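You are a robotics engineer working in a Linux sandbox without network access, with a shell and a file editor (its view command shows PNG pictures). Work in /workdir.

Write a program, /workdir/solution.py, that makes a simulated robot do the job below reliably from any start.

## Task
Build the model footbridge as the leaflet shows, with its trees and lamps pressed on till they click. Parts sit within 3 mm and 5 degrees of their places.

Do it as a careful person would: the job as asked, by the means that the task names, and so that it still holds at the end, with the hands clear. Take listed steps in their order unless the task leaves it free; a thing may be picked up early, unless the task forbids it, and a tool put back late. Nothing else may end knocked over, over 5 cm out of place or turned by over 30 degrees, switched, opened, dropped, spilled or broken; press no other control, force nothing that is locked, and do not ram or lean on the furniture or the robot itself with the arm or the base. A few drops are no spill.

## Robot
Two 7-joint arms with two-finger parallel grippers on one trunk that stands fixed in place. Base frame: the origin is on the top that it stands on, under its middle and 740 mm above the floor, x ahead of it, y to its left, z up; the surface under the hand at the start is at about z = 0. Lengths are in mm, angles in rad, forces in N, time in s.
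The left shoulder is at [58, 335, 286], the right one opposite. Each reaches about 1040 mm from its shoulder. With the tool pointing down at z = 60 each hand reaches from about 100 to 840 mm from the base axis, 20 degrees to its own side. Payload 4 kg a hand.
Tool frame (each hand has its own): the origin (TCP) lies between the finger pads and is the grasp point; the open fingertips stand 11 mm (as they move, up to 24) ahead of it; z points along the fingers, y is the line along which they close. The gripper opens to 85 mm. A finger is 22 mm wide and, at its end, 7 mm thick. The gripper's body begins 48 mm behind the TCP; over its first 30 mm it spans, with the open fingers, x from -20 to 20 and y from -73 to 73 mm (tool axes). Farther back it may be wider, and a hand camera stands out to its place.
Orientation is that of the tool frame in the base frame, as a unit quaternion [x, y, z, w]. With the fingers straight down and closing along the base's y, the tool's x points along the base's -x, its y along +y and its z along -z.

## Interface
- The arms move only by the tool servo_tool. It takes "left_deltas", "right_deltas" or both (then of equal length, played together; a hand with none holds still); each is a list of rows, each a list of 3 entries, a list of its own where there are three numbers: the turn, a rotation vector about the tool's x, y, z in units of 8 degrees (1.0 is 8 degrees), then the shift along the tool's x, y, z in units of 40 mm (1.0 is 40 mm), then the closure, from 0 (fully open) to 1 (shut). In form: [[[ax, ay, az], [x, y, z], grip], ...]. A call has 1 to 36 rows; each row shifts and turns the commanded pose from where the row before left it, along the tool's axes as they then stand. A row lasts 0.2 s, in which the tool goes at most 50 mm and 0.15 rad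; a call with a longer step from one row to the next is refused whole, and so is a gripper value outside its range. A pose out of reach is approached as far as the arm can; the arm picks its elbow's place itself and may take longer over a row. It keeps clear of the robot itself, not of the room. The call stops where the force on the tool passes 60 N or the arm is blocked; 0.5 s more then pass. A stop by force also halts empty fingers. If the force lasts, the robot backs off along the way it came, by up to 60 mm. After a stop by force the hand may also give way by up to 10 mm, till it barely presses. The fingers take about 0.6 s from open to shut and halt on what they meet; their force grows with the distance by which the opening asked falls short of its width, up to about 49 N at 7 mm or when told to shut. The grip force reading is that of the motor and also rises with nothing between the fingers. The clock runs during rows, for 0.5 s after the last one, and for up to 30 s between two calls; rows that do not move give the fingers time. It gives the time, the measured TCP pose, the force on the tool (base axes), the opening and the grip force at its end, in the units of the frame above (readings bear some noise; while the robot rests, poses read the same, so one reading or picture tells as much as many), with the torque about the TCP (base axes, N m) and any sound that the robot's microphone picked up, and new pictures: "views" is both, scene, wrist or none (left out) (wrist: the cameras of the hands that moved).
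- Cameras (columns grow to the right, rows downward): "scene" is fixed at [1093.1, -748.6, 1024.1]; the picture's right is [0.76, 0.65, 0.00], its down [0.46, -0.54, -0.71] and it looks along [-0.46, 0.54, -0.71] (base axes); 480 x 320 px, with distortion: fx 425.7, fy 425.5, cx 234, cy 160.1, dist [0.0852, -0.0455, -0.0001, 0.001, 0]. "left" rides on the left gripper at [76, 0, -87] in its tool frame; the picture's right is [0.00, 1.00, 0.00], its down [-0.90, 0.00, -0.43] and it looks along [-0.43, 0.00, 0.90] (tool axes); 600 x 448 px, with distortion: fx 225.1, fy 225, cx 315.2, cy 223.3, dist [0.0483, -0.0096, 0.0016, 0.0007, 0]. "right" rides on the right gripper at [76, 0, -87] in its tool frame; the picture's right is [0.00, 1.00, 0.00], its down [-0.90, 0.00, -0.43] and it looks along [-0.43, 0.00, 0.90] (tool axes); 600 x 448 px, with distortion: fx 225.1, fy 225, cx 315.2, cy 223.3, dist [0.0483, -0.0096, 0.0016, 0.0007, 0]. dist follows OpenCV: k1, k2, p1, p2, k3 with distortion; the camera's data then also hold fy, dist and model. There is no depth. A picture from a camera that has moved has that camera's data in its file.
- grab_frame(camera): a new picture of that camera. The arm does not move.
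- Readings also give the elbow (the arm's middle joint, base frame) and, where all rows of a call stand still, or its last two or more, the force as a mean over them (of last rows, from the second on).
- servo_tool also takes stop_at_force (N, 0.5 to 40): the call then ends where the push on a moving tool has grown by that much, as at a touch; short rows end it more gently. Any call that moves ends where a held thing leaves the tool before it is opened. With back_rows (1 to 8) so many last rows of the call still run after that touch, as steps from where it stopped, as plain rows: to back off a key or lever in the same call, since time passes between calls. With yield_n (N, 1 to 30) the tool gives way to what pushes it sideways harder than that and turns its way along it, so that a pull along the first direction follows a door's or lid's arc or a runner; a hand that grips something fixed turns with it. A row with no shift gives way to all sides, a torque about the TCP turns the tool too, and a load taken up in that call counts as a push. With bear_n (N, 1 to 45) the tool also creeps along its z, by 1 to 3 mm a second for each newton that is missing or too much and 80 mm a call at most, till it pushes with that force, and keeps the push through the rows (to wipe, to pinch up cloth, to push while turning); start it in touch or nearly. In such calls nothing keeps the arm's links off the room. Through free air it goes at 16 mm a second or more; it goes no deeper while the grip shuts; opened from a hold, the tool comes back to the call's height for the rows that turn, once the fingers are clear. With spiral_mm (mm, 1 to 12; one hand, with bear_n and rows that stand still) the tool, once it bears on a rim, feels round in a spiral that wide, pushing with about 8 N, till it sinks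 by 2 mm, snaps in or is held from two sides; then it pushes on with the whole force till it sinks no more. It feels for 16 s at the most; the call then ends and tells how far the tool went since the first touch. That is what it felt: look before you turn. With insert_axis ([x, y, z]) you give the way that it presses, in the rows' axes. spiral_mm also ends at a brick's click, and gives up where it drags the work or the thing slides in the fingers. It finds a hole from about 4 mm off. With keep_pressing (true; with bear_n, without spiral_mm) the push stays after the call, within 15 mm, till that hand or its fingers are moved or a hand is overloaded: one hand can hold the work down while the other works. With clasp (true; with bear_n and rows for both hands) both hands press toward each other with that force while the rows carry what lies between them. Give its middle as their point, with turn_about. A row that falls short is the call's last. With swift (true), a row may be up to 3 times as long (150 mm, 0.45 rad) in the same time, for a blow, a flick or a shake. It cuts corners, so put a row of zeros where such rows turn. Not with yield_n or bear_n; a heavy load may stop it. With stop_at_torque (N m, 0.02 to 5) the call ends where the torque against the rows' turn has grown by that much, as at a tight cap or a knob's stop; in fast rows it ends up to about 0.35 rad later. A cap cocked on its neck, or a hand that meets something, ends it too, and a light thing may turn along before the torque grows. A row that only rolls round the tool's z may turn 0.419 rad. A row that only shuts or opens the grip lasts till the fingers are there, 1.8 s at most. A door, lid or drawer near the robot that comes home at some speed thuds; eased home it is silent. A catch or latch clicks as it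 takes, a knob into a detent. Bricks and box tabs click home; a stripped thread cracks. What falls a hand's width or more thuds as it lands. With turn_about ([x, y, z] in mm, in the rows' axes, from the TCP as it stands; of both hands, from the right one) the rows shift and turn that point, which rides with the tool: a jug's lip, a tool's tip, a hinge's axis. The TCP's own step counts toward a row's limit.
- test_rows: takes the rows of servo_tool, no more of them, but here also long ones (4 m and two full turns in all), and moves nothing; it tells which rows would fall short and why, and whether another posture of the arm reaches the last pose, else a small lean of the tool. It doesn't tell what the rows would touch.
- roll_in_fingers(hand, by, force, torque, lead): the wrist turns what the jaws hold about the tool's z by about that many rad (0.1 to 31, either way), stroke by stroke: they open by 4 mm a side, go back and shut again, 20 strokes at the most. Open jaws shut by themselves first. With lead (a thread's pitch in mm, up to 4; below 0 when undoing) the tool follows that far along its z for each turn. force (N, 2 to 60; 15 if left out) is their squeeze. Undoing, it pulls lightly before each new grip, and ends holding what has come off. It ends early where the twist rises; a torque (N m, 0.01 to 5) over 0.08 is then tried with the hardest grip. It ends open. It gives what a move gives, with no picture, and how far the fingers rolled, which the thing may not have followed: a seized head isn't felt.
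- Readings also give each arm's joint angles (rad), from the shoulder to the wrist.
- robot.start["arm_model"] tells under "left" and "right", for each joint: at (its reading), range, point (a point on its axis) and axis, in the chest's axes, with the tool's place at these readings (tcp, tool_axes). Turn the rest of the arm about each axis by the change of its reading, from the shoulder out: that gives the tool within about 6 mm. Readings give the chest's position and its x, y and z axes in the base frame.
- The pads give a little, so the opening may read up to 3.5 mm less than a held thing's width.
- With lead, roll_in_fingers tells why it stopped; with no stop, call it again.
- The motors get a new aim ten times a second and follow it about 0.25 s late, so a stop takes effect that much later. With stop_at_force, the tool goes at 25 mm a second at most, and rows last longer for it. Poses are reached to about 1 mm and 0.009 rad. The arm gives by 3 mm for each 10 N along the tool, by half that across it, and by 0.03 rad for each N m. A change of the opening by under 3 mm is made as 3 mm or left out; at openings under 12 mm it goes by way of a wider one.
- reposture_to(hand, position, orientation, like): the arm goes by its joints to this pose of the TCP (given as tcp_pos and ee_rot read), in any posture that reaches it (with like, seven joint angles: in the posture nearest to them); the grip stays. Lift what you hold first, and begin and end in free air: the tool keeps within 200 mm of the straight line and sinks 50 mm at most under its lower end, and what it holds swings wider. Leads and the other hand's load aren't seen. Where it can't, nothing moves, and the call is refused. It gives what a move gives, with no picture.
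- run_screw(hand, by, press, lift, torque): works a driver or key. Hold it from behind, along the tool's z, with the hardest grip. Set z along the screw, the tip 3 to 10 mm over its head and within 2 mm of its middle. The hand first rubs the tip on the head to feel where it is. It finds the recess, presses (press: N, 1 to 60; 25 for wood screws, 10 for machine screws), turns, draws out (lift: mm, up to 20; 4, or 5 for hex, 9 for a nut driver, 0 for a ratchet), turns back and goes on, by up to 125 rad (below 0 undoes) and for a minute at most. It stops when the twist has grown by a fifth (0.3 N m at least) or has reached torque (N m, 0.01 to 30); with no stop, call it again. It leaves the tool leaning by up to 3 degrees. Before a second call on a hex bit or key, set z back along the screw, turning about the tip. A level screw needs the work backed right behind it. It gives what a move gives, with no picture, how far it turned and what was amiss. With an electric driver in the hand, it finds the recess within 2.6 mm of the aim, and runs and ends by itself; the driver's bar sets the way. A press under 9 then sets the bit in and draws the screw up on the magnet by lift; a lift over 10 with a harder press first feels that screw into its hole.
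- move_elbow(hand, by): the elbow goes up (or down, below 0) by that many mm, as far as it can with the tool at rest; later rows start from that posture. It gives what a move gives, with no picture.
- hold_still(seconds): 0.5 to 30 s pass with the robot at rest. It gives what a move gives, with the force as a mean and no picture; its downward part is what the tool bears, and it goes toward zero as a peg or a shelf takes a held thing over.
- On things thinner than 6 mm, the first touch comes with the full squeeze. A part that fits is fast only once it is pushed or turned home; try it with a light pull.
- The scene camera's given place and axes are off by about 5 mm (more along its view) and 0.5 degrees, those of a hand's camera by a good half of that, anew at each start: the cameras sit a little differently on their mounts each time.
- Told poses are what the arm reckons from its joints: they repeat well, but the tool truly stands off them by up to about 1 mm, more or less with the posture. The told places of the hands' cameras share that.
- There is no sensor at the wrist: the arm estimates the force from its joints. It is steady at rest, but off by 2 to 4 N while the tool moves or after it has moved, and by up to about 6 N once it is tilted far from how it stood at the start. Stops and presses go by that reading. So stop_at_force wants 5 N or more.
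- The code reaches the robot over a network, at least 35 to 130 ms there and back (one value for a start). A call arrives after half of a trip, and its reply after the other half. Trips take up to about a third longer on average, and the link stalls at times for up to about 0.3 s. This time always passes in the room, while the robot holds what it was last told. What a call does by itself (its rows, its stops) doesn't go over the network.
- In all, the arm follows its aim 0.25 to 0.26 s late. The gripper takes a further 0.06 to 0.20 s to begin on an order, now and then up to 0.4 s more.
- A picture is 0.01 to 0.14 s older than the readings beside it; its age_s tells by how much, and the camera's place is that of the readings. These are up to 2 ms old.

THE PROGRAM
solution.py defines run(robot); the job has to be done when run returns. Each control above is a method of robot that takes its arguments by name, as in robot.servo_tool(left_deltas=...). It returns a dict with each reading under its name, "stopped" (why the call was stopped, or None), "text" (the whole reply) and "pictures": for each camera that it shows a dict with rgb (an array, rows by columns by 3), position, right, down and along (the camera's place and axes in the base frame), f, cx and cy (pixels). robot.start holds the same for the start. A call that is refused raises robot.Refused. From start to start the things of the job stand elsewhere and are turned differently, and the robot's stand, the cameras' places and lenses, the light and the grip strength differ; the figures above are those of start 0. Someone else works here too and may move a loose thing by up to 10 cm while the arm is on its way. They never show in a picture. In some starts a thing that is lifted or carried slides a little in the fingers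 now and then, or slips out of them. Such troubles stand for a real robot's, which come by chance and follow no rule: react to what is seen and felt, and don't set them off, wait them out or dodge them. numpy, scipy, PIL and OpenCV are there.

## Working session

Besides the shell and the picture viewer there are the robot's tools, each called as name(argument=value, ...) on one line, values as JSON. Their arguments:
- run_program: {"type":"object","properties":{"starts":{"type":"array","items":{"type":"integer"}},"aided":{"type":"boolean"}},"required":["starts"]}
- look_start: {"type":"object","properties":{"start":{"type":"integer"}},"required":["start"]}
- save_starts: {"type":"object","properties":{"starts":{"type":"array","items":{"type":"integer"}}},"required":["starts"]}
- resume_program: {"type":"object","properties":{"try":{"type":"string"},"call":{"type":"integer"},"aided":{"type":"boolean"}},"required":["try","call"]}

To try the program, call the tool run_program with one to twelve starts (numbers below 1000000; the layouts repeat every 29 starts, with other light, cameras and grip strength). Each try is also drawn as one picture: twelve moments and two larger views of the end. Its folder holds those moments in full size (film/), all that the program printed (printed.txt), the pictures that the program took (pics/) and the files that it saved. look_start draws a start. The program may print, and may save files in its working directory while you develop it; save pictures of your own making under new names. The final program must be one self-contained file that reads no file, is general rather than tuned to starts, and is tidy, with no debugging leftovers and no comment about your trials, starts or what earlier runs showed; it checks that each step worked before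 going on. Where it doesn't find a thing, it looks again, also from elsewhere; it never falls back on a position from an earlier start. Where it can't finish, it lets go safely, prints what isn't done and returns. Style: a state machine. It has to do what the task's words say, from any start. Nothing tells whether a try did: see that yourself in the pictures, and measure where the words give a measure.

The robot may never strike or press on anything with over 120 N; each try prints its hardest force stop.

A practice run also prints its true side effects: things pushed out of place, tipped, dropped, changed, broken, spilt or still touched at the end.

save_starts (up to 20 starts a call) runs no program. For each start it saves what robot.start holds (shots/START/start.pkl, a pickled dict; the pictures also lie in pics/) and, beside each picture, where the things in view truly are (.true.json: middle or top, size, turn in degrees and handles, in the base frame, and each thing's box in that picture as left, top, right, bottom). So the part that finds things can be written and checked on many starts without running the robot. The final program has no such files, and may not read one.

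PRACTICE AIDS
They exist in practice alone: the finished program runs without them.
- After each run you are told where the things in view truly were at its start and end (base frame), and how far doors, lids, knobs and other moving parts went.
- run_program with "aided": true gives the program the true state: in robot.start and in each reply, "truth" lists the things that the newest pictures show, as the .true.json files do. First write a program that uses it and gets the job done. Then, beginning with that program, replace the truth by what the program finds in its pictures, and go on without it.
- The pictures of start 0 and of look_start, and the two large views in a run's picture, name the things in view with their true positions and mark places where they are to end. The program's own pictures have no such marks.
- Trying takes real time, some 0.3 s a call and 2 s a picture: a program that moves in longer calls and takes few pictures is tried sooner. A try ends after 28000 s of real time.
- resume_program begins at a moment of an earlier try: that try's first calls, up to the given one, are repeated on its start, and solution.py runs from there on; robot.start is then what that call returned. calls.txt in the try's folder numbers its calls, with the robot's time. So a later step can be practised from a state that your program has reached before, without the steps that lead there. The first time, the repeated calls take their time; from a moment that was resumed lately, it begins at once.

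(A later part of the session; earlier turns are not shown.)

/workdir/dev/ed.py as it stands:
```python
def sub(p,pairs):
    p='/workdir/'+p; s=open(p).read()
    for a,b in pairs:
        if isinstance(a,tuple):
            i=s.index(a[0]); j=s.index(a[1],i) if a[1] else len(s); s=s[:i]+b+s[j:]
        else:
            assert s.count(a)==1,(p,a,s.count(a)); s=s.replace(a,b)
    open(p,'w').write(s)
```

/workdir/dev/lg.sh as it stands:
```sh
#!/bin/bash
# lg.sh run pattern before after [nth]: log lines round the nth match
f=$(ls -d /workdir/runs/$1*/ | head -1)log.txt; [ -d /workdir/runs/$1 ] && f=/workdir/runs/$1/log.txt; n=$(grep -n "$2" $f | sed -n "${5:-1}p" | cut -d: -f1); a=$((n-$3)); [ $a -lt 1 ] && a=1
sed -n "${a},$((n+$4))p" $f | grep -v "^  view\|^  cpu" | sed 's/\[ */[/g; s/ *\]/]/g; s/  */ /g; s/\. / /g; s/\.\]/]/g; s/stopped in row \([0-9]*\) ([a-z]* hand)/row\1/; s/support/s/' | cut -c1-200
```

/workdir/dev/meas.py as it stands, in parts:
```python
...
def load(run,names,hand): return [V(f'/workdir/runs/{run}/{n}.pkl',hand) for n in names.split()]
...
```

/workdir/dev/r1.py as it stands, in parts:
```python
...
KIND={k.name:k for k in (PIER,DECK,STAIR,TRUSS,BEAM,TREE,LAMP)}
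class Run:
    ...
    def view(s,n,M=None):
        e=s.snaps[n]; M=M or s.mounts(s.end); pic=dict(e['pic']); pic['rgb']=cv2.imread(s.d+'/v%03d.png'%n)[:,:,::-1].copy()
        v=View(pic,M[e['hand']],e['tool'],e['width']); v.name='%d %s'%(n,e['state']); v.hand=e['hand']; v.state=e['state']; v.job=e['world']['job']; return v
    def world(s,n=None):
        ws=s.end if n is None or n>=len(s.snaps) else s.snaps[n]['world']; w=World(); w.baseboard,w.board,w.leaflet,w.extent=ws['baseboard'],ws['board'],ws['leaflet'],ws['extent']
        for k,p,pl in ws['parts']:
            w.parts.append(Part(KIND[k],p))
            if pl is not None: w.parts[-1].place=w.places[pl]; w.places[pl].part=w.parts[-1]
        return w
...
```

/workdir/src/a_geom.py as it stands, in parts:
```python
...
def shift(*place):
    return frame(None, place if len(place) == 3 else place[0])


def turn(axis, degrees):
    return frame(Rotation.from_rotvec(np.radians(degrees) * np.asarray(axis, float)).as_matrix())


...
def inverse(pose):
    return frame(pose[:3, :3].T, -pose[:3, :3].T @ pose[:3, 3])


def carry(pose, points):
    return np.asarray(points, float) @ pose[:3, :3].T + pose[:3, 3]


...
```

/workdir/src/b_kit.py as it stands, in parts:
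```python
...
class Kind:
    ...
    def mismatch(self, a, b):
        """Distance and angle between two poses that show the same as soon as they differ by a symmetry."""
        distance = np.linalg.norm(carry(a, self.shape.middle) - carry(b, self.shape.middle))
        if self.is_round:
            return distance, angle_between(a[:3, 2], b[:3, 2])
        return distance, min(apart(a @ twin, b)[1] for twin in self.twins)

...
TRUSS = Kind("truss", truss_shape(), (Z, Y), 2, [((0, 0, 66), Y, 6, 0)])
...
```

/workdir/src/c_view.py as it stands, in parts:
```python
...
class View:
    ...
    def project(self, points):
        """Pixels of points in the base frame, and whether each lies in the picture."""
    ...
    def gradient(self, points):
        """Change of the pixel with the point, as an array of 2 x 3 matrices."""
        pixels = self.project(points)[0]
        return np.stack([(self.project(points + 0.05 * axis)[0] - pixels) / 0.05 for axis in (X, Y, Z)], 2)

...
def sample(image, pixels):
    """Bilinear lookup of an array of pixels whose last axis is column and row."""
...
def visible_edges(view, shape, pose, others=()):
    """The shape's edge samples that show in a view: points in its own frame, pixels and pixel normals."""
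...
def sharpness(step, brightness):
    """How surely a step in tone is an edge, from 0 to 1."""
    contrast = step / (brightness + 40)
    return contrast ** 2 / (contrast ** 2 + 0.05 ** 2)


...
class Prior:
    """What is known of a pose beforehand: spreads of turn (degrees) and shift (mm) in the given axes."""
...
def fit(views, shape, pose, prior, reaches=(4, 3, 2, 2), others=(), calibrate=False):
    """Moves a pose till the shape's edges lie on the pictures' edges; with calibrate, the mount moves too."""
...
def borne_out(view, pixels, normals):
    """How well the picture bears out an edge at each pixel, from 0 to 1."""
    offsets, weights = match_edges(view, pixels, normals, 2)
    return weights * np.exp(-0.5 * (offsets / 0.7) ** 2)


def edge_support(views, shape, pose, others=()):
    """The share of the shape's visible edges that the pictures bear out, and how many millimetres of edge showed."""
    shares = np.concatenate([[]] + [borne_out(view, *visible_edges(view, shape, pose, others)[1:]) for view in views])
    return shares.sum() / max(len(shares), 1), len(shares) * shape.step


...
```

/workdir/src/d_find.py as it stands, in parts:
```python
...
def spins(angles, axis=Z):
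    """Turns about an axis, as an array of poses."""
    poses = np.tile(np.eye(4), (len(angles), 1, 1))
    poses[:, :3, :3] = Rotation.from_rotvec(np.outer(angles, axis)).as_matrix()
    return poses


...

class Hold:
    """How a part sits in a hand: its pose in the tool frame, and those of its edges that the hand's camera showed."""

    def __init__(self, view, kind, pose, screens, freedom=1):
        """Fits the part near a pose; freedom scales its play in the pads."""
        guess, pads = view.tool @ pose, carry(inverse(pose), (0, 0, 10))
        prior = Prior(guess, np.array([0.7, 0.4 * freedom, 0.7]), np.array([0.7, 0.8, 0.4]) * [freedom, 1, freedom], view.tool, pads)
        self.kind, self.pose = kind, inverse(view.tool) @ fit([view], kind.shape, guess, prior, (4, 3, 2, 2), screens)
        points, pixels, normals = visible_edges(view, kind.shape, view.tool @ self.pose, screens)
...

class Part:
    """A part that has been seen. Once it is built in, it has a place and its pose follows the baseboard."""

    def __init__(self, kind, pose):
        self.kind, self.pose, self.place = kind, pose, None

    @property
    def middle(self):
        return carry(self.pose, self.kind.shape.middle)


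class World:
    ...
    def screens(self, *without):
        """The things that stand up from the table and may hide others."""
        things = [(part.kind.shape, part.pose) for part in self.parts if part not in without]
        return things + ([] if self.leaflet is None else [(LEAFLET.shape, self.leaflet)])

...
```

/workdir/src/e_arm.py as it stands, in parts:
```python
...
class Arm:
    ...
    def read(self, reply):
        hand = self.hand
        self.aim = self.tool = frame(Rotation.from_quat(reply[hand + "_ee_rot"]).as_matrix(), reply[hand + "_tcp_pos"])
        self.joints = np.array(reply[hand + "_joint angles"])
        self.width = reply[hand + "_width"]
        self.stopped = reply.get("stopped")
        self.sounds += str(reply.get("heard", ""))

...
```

```bash
cd /workdir && dev/lg.sh 010_start2 "plan lamp" 0 42 2 | grep -v "^[A-Z]*$\|baseboard" | cut -c1-190; dev/lg.sh 010_start2 "plan lamp" 0 34 6 | grep -v "^[A-Z]*$\|baseboard" | cut -c1-190;  dev/lg.sh 010_start0 "plan lamp" 0 34 2 | grep -v "^[A-Z]*$\|baseboard" | cut -c1-190
```

```text
 plan lamp [625 106 54] right place 13 cost 48 width 16 open 34/24 lean 15/15 cam -180/90 tcp in part [0 3.48 89]
 t606.4 l tcp[400.6 514.4 330.4] w85.1 g0 F[1 -0 -1] 
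 t612.6 r tcp[611.4 106.4 135.2] w60.0 g0 F[0 2 1] 
 settle: change 6.3 1.5 s 0.79 272
 SETBACK things have moved
 plan lamp [629 105 49] right place 13 cost 48 width 16 open 34/24 lean 14/15 cam -180/90 tcp in part [0 3.48 89]
 t616.6 r tcp[618.1 105.6 132.2] w60.0 g0 F[-1 2 2] 
 settle: change 0.5 0.2 s 0.79 271
 t617.8 r tcp[618.2 105.6 132.1] w34.0 g0 F[-1 2 1] 
 t620.4 r tcp[626.7 105.7 95.6] w34.0 g0 F[-1 2 1] 
 t621.7 r tcp[626.7 105.7 95.8] w19.1 g0 F[-1 2 1] 
 t623.3 r tcp[626.7 105.8 95.8] w14.7 g50 F[-1 2 2] 
 grip: change [-0.9 0.82 -0.35] r[0.43 0.34 -0.12] s 0.73
 t624.9 r tcp[626.9 105 117.6] w14.7 g51 F[-2 2 1] 
 t629.4 r tcp[507.7 -235.6 140.9] w14.7 g50 F[-0 2 2] 
 hold: from planned [-0.64 0.64 -0.11] r[0.69 0.4 -0.04] change [-0.11 0.15 -0.12] r[0.15 0.15 -0.04] s 0.76 
 t631.1 r tcp[506 -235.6 129.2] w14.7 g50 F[-2 2 1] off [-0.15 0.04 12.78] 0.40 
 t633.6 r tcp[506.3 -235.5 121.9] w14.7 g51 F[-0 2 1] off [-0.06 -0.26 5.48] 0.40 row10: touch 
 t636.7 r tcp[508.9 -233.1 121.2] w14.7 g51 F[-1 2 1] off [2.47 -3.5 4.78] 0.61 row13: touch 
 t640.8 r tcp[511.6 -227.8 119.7] w14.7 g50 F[-1 2 2] off [8.03 -6.67 3.27] 0.96 row18: touch 
 t645.7 r tcp[515.5 -217 114.7] w15.6 g51 F[-2 14 34] off [20 -11.14 -1.76] 1.62 
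 t648.4 r tcp[509.2 -217.3 78.2] w10.3 g49 F[-4 3 5] off [18.49 -2.72 -38.25] 0.33 row10: the force on the tool passed its limit at 79 N (the readings are from after the stop) 
 t653.3 r tcp[509.9 -218.1 114.9] w10.3 g49 F[-0 2 1] off [17.73 -3.46 -1.55] 0.25 
 t655.9 r tcp[510.3 -213.5 75.5] w10.8 g49 F[-9 4 37] off [20.16 -3.73 -40.83] 1.31 
 t661.0 r tcp[509.1 -218.8 98.3] w10.3 g49 F[-0 3 1] off [17.14 -2.77 -18.16] 0.28 
 t663.3 r tcp[509.6 -218.8 118.7] w10.3 g49 F[-1 2 1] off [17.16 -3.28 2.24] 0.28 
 SETBACK the lamp didn't click
 hold: from planned [1.51 -0.11 -6.81] r[1.3 -35.58 0.31] change [1.97 -0.76 -6.35] r[0.62 -35.98 0.13] s 0.43 SLID
 plan lamp [549 -312 48] right place 13 cost 10 width 16 open 34/24 lean 1/0 cam -90/-90 tcp in part [0 0 89.45]
 t797.5 r tcp[548.7 -310.7 132.6] w59.6 g0 F[-0 2 1] 
 settle: change 0.3 0.1 s 0.70 250
 t798.7 r tcp[548.7 -310.6 132.6] w33.6 g0 F[-1 2 2] 
 t801.2 r tcp[548.6 -310.8 95] w33.6 g0 F[-1 2 1] 
 t802.2 r tcp[548.5 -310.7 94.9] w19.6 g0 F[-1 2 1] 
 t803.9 r tcp[548.5 -310.7 94.9] w15.6 g50 F[-1 2 1] 
 grip: change [-0.85 0.41 -0.26] r[0.27 0.16 0] s 0.70
 t805.5 r tcp[548.6 -311.2 116.5] w15.6 g51 F[1 3 0] 
 t807.7 r tcp[507.6 -240.4 141.5] w15.6 g50 F[-0 3 2] 
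 hold: from planned [-0.55 0.47 -0.91] r[0.16 0.06 0] change [-0.05 0.07 -0.08] r[0.02 0.03 0] s 0.68 
 t809.3 r tcp[506.8 -241.1 129] w15.6 g50 F[1 2 1] off [0.41 0.21 12.54] 0.32 
 t811.7 r tcp[507.4 -241.4 121.2] w15.6 g50 F[0 1 2] off [0.1 -0.38 4.74] 0.32 row9: touch 
 t814.8 r tcp[508.5 -241.7 120.7] w15.6 g51 F[0 3 2] off [-0.2 -1.48 4.23] 0.32 row13: touch 
 t818.9 r tcp[510.4 -241.4 120.5] w15.2 g51 F[0 2 1] off [0.11 -4.38 4.03] 0.62 row18: touch 
 t823.8 r tcp[513.4 -241.4 114.6] w15.6 g51 F[-6 0 34] off [0.12 -7.37 -1.88] 0.63 
 t826.4 r tcp[512.5 -241.3 85.7] w12.0 g48 F[-8 -1 41] off [0.27 -6.3 -30.77] 0.61 
 t830.5 r tcp[510.2 -241.5 96] w11.5 g49 F[-1 2 0] off [-0.04 -4.14 -20.47] 0.62 
 t833.0 r tcp[511.6 -240.8 85.4] w11.5 g48 F[-10 -0 44] off [1.01 -4.89 -31.07] 0.57 
 t837.2 r tcp[510.1 -241.6 94.4] w11.5 g48 F[-0 2 2] off [-0.15 -3.79 -22.07] 0.50 
 t839.5 r tcp[510.1 -241.7 115.3] w11.5 g49 F[-0 1 2] off [-0.2 -4.07 -1.17] 0.63 
 SETBACK the lamp didn't click
 hold: from planned [4.61 0.99 -1.4] r[-0.45 -30.67 -0.14] change [4.62 0.53 -0.33] r[-0.6 -30.73 -0.18] s 0.43 SLID
 plan lamp [625 105 54] right place 13 cost 48 width 16 open 34/24 lean 15/15 cam -180/90 tcp in part [0 3.48 89]
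 t723.7 l tcp[405.5 514.9 329.7] w85.3 g0 F[-0 -0 -0] 
 t729.9 r tcp[609.6 105.8 134.2] w60.5 g0 F[-1 1 0] 
 settle: change 0.3 0.0 s 0.87 270
 t731.2 r tcp[612.5 104.8 137] w34.3 g0 F[-2 -1 0] 
 t733.8 r tcp[621.9 104.6 101.3] w34.3 g0 F[-1 1 2] 
 t734.8 r tcp[621.9 104.6 101.2] w19.2 g0 F[-1 1 1] 
 t736.4 r tcp[621.9 104.6 101.2] w14.9 g49 F[-1 0 2] 
 grip: change [-0.19 -0.57 -0.07] r[-0.35 0.07 0.1] s 0.84
 t738.1 r tcp[621.9 105.4 123.1] w14.9 g49 F[-1 1 -2] 
 t742.5 r tcp[506.4 -236 141.2] w14.9 g49 F[-1 -1 0] 
 hold: from planned [0.02 -0.02 0.08] r[-0.44 0.03 0.28] change [-0.02 -0.02 0] r[0.01 0.04 -0] s 0.84 
 t744.2 r tcp[507.3 -237 130.1] w14.9 g49 F[-2 -1 1] off [-0.12 0.58 13.23] 0.36 
 t747.1 r tcp[507.7 -236.1 118.7] w14.9 g49 F[-1 0 1] off [0.78 0.19 1.83] 0.36 row12: touch 
 t750.1 r tcp[508.7 -235.6 118.3] w14.9 g49 F[-1 0 3] off [1.15 -1.47 1.44] 0.55 row12: touch 
 t754.3 r tcp[508 -236.9 116.5] w14.9 g49 F[2 -0 2] off [-0.94 -1.03 -0.33] 0.78 row18: touch {'heard': 'snap'}
 t755.7 r tcp[507.1 -235.9 116.3] w24.3 g0 F[-1 -1 0] 
 t757.4 r tcp[507.2 -226.6 152.3] w24.3 g0 F[-2 -0 0] 
 t759.0 r tcp[507.2 -226.5 152.2] w60.5 g0 F[-1 -0 0] 
 refit lamp [-170.4 -53.1 0.1] e[0.1 0.1 -90] s 0.87
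```

```bash
cd /workdir && grep -rl "test_rows" dev runs --include=*.py --include=*.txt | head; grep -h "test_rows" -A3 runs/00[1-4]*/printed.txt | head -20; python3 - <<'E'
import pickle
s=pickle.load(open('/workdir/shots/0/start.pkl','rb')); m=s['arm_model']['right']
print(m['range']); print(m['point']); 
E
grep -h "joints allow\|as far as\|short" runs/010*/calls.txt runs/010*/log.txt | cut -c1-220 | sort | uniq -c | sort -rn | head -5; head -c 900 runs/010_start0/calls.txt
```

```text
dev/e2.py
runs/004_start0/calls.txt
runs/004_start0/solution.py
[[-3.05433, 3.05433], [-2.19911, 2.19911], [-3.05433, 3.05433], [0.03491, 2.53073], [-3.05433, 3.05433], [-2.04204, 2.04204], [-3.05433, 3.05433]]
[[60.0, -330.0, -128.3], [61.0, -335.3, 0.0], [130.8, -328.0, 198.5], [195.7, -309.4, 397.8], [359.1, -182.2, 373.4], [443.9, -120.0, 360.5], [443.9, -119.8, 193.0]]
1 0.1 s grab_frame
2 0.1 s grab_frame
3 0.2 s grab_frame
4 7.6 s reposture_to
5 14.1 s reposture_to
6 19.7 s servo_tool
7 19.8 s grab_frame
8 24.9 s servo_tool
9 30.9 s servo_tool
10 30.9 s grab_frame
11 38.8 s servo_tool
12 39.7 s servo_tool
13 39.8 s grab_frame
14 41.7 s servo_tool
15 41.8 s grab_frame
16 43.6 s servo_tool
17 43.6 s grab_frame
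18 45.6 s servo_tool
19 45.7 s grab_frame
20 49.1 s servo_tool
21 49.2 s grab_frame
22 51.0 s servo_tool
23 51.1 s grab_frame
24 53.5 s servo_tool
25 53.6 s grab_frame
26 56.6 s servo_tool
27 62.2 s servo_tool
28 62.2 s grab_frame
29 64.8 s servo_tool
30 65.1 s grab_frame
31 68.5 s servo_tool
32 68.6 s grab_frame
33 70.4 s servo_tool
34 70.5 s grab_frame
35 72.3 s servo_tool
36 72.3 s grab_frame
37 74.3 s servo_tool
38 74.6 s grab_frame
39 78.0 s servo_tool
40 78.1 s grab_frame
41 79.9 s servo_tool
42 80.0 s grab_frame
43 82.4 s servo_tool
44 82.
```

View /workdir/shots/11/pics/000_scene.png

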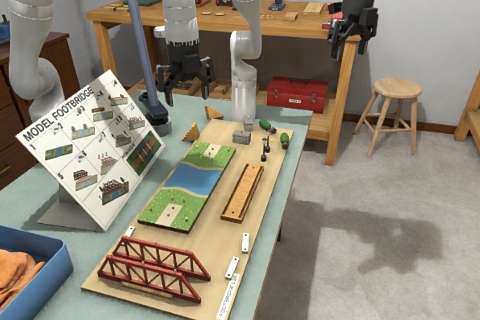

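```bash
cd /workdir && grep -n "test_rows" -B3 -A3 dev/e2.py | cut -c1-200; grep -v "^ *$" runs/004_start0/printed.txt | head -20 | cut -c1-420
```

```text
22-        b.last=robot.servo_tool(right_deltas=[[[0,0,0],[0,0,5/40],0]]*2); print(b.last['right_tcp_pos'],b.last['right_ee_rot'])
23-    print('--- converge')
24-    for i in range(4): b.go(h,[([520,-150,220],D)])
25:    print(robot.test_rows(right_deltas=[[[0,0,0],[10,0,0],0]]))
26:    print(robot.test_rows(right_deltas=[[[0,0,0],[1,0,0],0]]))
27-    # the right camera looks at the left gripper
28-    Rr=rx(65)@rz(90)@DOWN
29-    b.go(h,[([520,-90,200],rz(-90)@DOWN)])
left t 5.4 at [450.2 300.3 249.4] err [ 0.2  0.3 -0.6] [0.   0.23 0.23] q [-0.12  0.27 -0.24  1.74  0.07  1.14 -0.15] F [-0.1, -1.0, 0.6] w 85.3
right t 10.8 at [ 499.3 -200.   248.5] err [-0.7  0.  -1.5] [-0.11  0.11  0.23] q [ 0.41  0.41  0.18  1.54 -0.07  1.2  -0.21] F [-1.1, -0.4, 1.1] w 85.3
--- settle
[500.3, -200.2, 249.2] [1.0, 0.003, -0.001, 0.001]
[500.4, -200.2, 249.3] [1.0, 0.003, -0.001, 0.001]
[500.4, -200.2, 249.3] [1.0, 0.003, -0.001, 0.001]
--- zero rows
[500.4, -200.2, 249.3] [1.0, 0.003, -0.001, 0.001] 14.8
[500.4, -200.2, 249.3] [1.0, 0.003, -0.001, 0.001] 15.6
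[500.4, -200.2, 249.3] [1.0, 0.003, -0.001, 0.001] 16.4
--- small steps along tool x of 0.3
[500.4, -200.2, 249.3] [1.0, 0.003, -0.001, 0.001]
[500.4, -200.2, 249.3] [1.0, 0.003, -0.001, 0.001]
[500.4, -200.2, 249.3] [1.0, 0.003, -0.001, 0.001]
[501.1, -199.4, 249.0] [1.0, 0.003, -0.001, 0.001]
[501.1, -199.5, 249.0] [1.0, 0.003, -0.001, 0.001]
[501.3, -199.7, 249.0] [1.0, -0.002, -0.001, 0.001]
[502.1, -200.7, 249.3] [1.0, -0.002, -0.001, 0.001]
[502.1, -200.5, 249.2] [1.0, -0.002, -0.001, 0.001]
--- small steps along tool x of -0.5
```

```bash
cd /workdir && grep -A3 "short\|reach" runs/004_start0/printed.txt | head -8 | cut -c1-900; grep -h "^{" runs/004_start0/printed.txt | cut -c1-900
```

```text
{'stopped': None, 'text': 'right hand would fall short: row 1 (row 1: joint 4 at its end (1 is at the shoulder); short by 189.0 mm and 0.0 rad; no clear posture reaches the last pose from here)', 'right hand would fall short': 'row 1 (row 1: joint 4 at its end (1 is at the shoulder); short by 189.0 mm and 0.0 rad; no clear posture reaches the last pose from here)', 'pictures': {}}
{'stopped': None, 'text': 'every row is in reach', 'every row is in reach': '', 'pictures': {}}
right t 39.9 at [520.  -89.8 200.5] err [0.  0.2 0.5] [-0.08 -0.08  0.16] q [ 0.36  0.59 -0.21  1.4   0.13  1.16  0.99] F [0.2, -1.0, 0.4] w 85.3
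right t 42.3 at [519.5 -89.7 230.4] err [-0.5  0.3  0.4] [-0.22 -0.24 -0.37] q [-0.64  0.96 -0.88  1.78 -0.78  0.82  2.19] F [0.6, 1.1, 0.9] w 85.3
left t 44.6 at [520.4 130.5 230. ] err [0.4 0.5 0. ] [0.   0.11 0.  ] q [ 0.23  0.54 -0.29  1.41  0.16  1.22 -0.54] F [0.0, -0.4, -0.6] w 85.3
{'stopped': None, 'text': 'right hand would fall short: row 1 (row 1: joint 4 at its end (1 is at the shoulder); short by 189.0 mm and 0.0 rad; no clear posture reaches the last pose from here)', 'right hand would fall short': 'row 1 (row 1: joint 4 at its end (1 is at the shoulder); short by 189.0 mm and 0.0 rad; no clear posture reaches the last pose from here)', 'pictures': {}}
{'stopped': None, 'text': 'every row is in reach', 'every row is in reach': '', 'pictures': {}}
```

```bash
cd /workdir && python3 - <<'E'
exec(open('/workdir/dev/ed.py').read())
sub('src/d_find.py',[
(("class Hold:","class Part:"),
'''def fit_hold(view, kind, held, screens, freedom=1):
    """How well a picture bears out a held part, and its pose in the tool frame; freedom scales its play in the pads."""
    pose, pads = view.tool @ held, carry(inverse(held), (0, 0, 10))
    prior = Prior(pose, np.array([0.7, 0.4 * freedom, 0.7]), np.array([0.7 * freedom, 0.8, 0.4 * freedom]), view.tool, pads)
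    pose = fit([view], kind.shape, pose, prior, (4, 3, 2, 2), screens)
    support, length = edge_support([view], kind.shape, pose, screens)
    return support * min(length / kind.shape.radius, 1), inverse(view.tool) @ pose


class Marks:
    """The edges of a held part that show in its hand's camera, each weighted by how well it would tell of a slide."""

    def __init__(self, view, kind, held, screens):
        points, pixels, normals = visible_edges(view, kind.shape, view.tool @ held, screens)
        shown = borne_out(view, pixels, normals) > 0.4
        self.kind, self.points, self.normals = kind, points[shown], normals[shown]
        pull = np.einsum("ni,nij->nj", self.normals, view.gradient(carry(view.tool @ held, self.points)))
        self.weights = np.minimum(np.linalg.norm(pull @ view.tool[:3, [0, 2]], axis=1), 0.4) ** 2
        self.weights /= self.weights.sum() + 0.1

    def pixels(self, view, holds):
        poses = view.tool @ holds
        placed = np.einsum("nij,kj->nki", poses[:, :3, :3], self.points) + poses[:, None, :3, 3]
        return view.project(placed.reshape(-1, 3))[0].reshape(len(poses), -1, 2)

    def match(self, view, held):
        return borne_out(view, self.pixels(view, held[None])[0], self.normals) @ self.weights

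    def slide(self, view, held, screens, random, count=5000):
        """The pose in the tool frame to which a later picture shows the part to have slid, or None."""
        slides = spins(random.normal(0, 0.2, count) * random.random(count), Y)
        slides[:, :3, 3] = (random.normal(0, (3, 1, 5), (count, 3)) - 2 * view.tool[2, :3]) * [1, 0, 1]
        pixels = self.pixels(view, slides @ held)
        inner, outer = (sample(view.tone, pixels + side * self.normals) for side in (-1.3, 1.3))
        scores = sharpness(np.linalg.norm(outer - inner, axis=2) / 3, (inner + outer)[..., 0] / 2) @ self.weights
        best = max((fit_hold(view, self.kind, slide @ held, screens, 5)[1] for slide in slides[np.argsort(-scores)[:12]]),
                   key=lambda pose: self.match(view, pose))
        self.debug = self.match(view, best), self.match(view, held), best  #DEV
        return best if self.match(view, best) > self.match(view, held) + 0.18 else None


''')])
E
cat > dev/h1.py <<'E'
exec(open('/workdir/dev/r1.py').read())
# slide detector: real pairs (grasp, first align) and made-up slides
rng=np.random.default_rng(1); N=int(A2[0]); S={}
for name in A2[1:]:
    r=Run(name); out=[]
    for n,e in enumerate(r.snaps[:-2]):
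        if e['state']=='grasp' and r.snaps[n+1]['state']=='align':
            g=r.view(n); a=r.view(n+1); j=a.job; k=KIND[j['kind']]; w=r.world(n); part=w.parts[j['index']]; sc=w.screens(part)
            sup,true=fit_hold(g,k,inverse(g.tool)@part.pose,sc); h=Marks(g,k,true,sc)
            s=h.slide(a,true,sc,rng); m1,m0,b=h.debug; odd=m1-m0>0.1
            line='%3d %-5s n%3d s%.2f %.2f %.2f d%.1f/%.1f %s |'%(n,k.name[:5],len(h.points),sup,m0,m1,*k.mismatch(b,true),'SLID' if s is not None else '    ')
            for i in range(N):
                sl=shift(0,0,10)@turn(Y,rng.normal(0,3))@shift(0,0,-10); sl[:3,3]+=-a.tool[2,:3]*[1,0,1]*rng.uniform(2,9)
                s=h.slide(a,inverse(sl)@true,sc,rng); m1,m0,b=h.debug; odd|=s is None or k.mismatch(b,true)[0]>2.5
                line+=' %+.2f %.1f/%.1f%s'%(m1-m0,*k.mismatch(b,true),' ' if s is not None else '!')
            if odd or k is TRUSS: print(name[-2:],line,flush=True)
E
(python3 dev/h1.py 2 010_start0 010_start2 010_start3 > /tmp/h1a.txt &  python3 dev/h1.py 2 010_start18 010_start25 010_start11 > /tmp/h1b.txt; wait); cat /tmp/h1a.txt /tmp/h1b.txt
```

```text
t0  55 truss n218 s0.80 0.58 0.58 d2.2/0.1      | +0.22 2.1/0.1  +0.37 2.2/0.2 
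t0  60 truss n197 s0.75 0.70 0.67 d0.3/0.3      | +0.25 0.2/0.3  +0.38 2.7/2.9 
t0  69 cross n194 s0.74 0.68 0.79 d2.3/4.0      | +0.69 2.1/3.9  +0.62 2.2/3.7 
t2  39 stair n286 s0.57 0.23 0.70 d7.1/7.2 SLID | +0.48 7.0/7.3  +0.53 7.0/7.4 
t2  44 truss n209 s0.75 0.63 0.65 d0.5/0.3      | +0.28 0.4/0.3  +0.34 0.2/0.2 
t2  49 truss n204 s0.74 0.47 0.55 d2.2/0.6      | +0.24 2.3/0.6  +0.31 2.3/0.1 
t2  58 cross n141 s0.58 0.53 0.64 d1.7/3.6      | +0.52 1.5/3.5  +0.58 1.4/3.6 
t2 101 lamp  n128 s0.74 0.72 0.91 d3.8/0.2 SLID | +0.76 3.8/0.4  +0.70 3.8/0.2 
t2 107 lamp  n190 s0.70 0.76 0.81 d2.5/0.4      | +0.51 2.5/0.4  +0.59 2.6/0.4 
t3  46 stair n206 s0.67 0.48 0.55 d3.2/5.4      | +0.34 3.2/5.4  +0.33 3.2/5.4 
t3  57 truss n204 s0.69 0.79 0.80 d0.1/0.1      | +0.48 0.1/0.1  +0.53 0.1/0.1 
t3  63 truss n210 s0.72 0.47 0.72 d3.3/0.2 SLID | +0.30 3.2/0.2  +0.36 3.2/0.2 
t3  72 truss n208 s0.71 0.66 0.67 d1.3/0.3      | +0.29 4.9/0.9  +0.52 4.9/0.9 
t3  85 cross n107 s0.51 0.20 0.77 d2.3/2.7 SLID | +0.65 2.6/1.8  +0.58 2.5/0.2 
18  45 stair n195 s0.63 0.46 0.58 d2.4/4.1      | +0.19 0.2/0.3  +0.28 2.4/4.1 
18  77 stair n222 s0.61 0.51 0.53 d0.3/0.2      | +0.26 5.3/5.8  +0.16 6.9/6.2!
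18  81 truss n205 s0.79 0.50 0.54 d1.9/0.5      | +0.16 2.2/0.6! +0.08 2.1/0.6!
18  86 truss n203 s0.75 0.56 0.57 d0.2/0.2      | +0.26 0.2/0.1  +0.23 0.2/0.1 
18 105 tree  n 67 s0.58 0.68 0.94 d2.9/1.2 SLID | +0.65 2.9/0.8  +0.76 2.8/0.8 
25  21 pier  n138 s0.68 0.26 0.72 d6.4/0.7 SLID | +0.48 6.3/0.6  +0.47 6.4/0.7 
25  45 stair n202 s0.58 0.45 0.55 d9.7/4.1      | +0.15 5.1/5.5! +0.24 9.7/4.1 
25  57 stair n167 s0.48 0.48 0.57 d13.7/2.8      | +0.16 10.5/2.0! +0.25 10.7/3.8 
25  61 truss n196 s0.73 0.50 0.51 d0.0/0.1      | +0.15 1.3/0.1! +0.13 0.0/0.1!
25  66 truss n200 s0.76 0.58 0.61 d0.2/0.2      | +0.32 0.2/0.2  +0.25 0.2/0.2 
25 112 lamp  n142 s0.58 0.41 0.72 d4.4/1.1 SLID | +0.57 4.8/1.0  +0.30 5.1/0.9 
```

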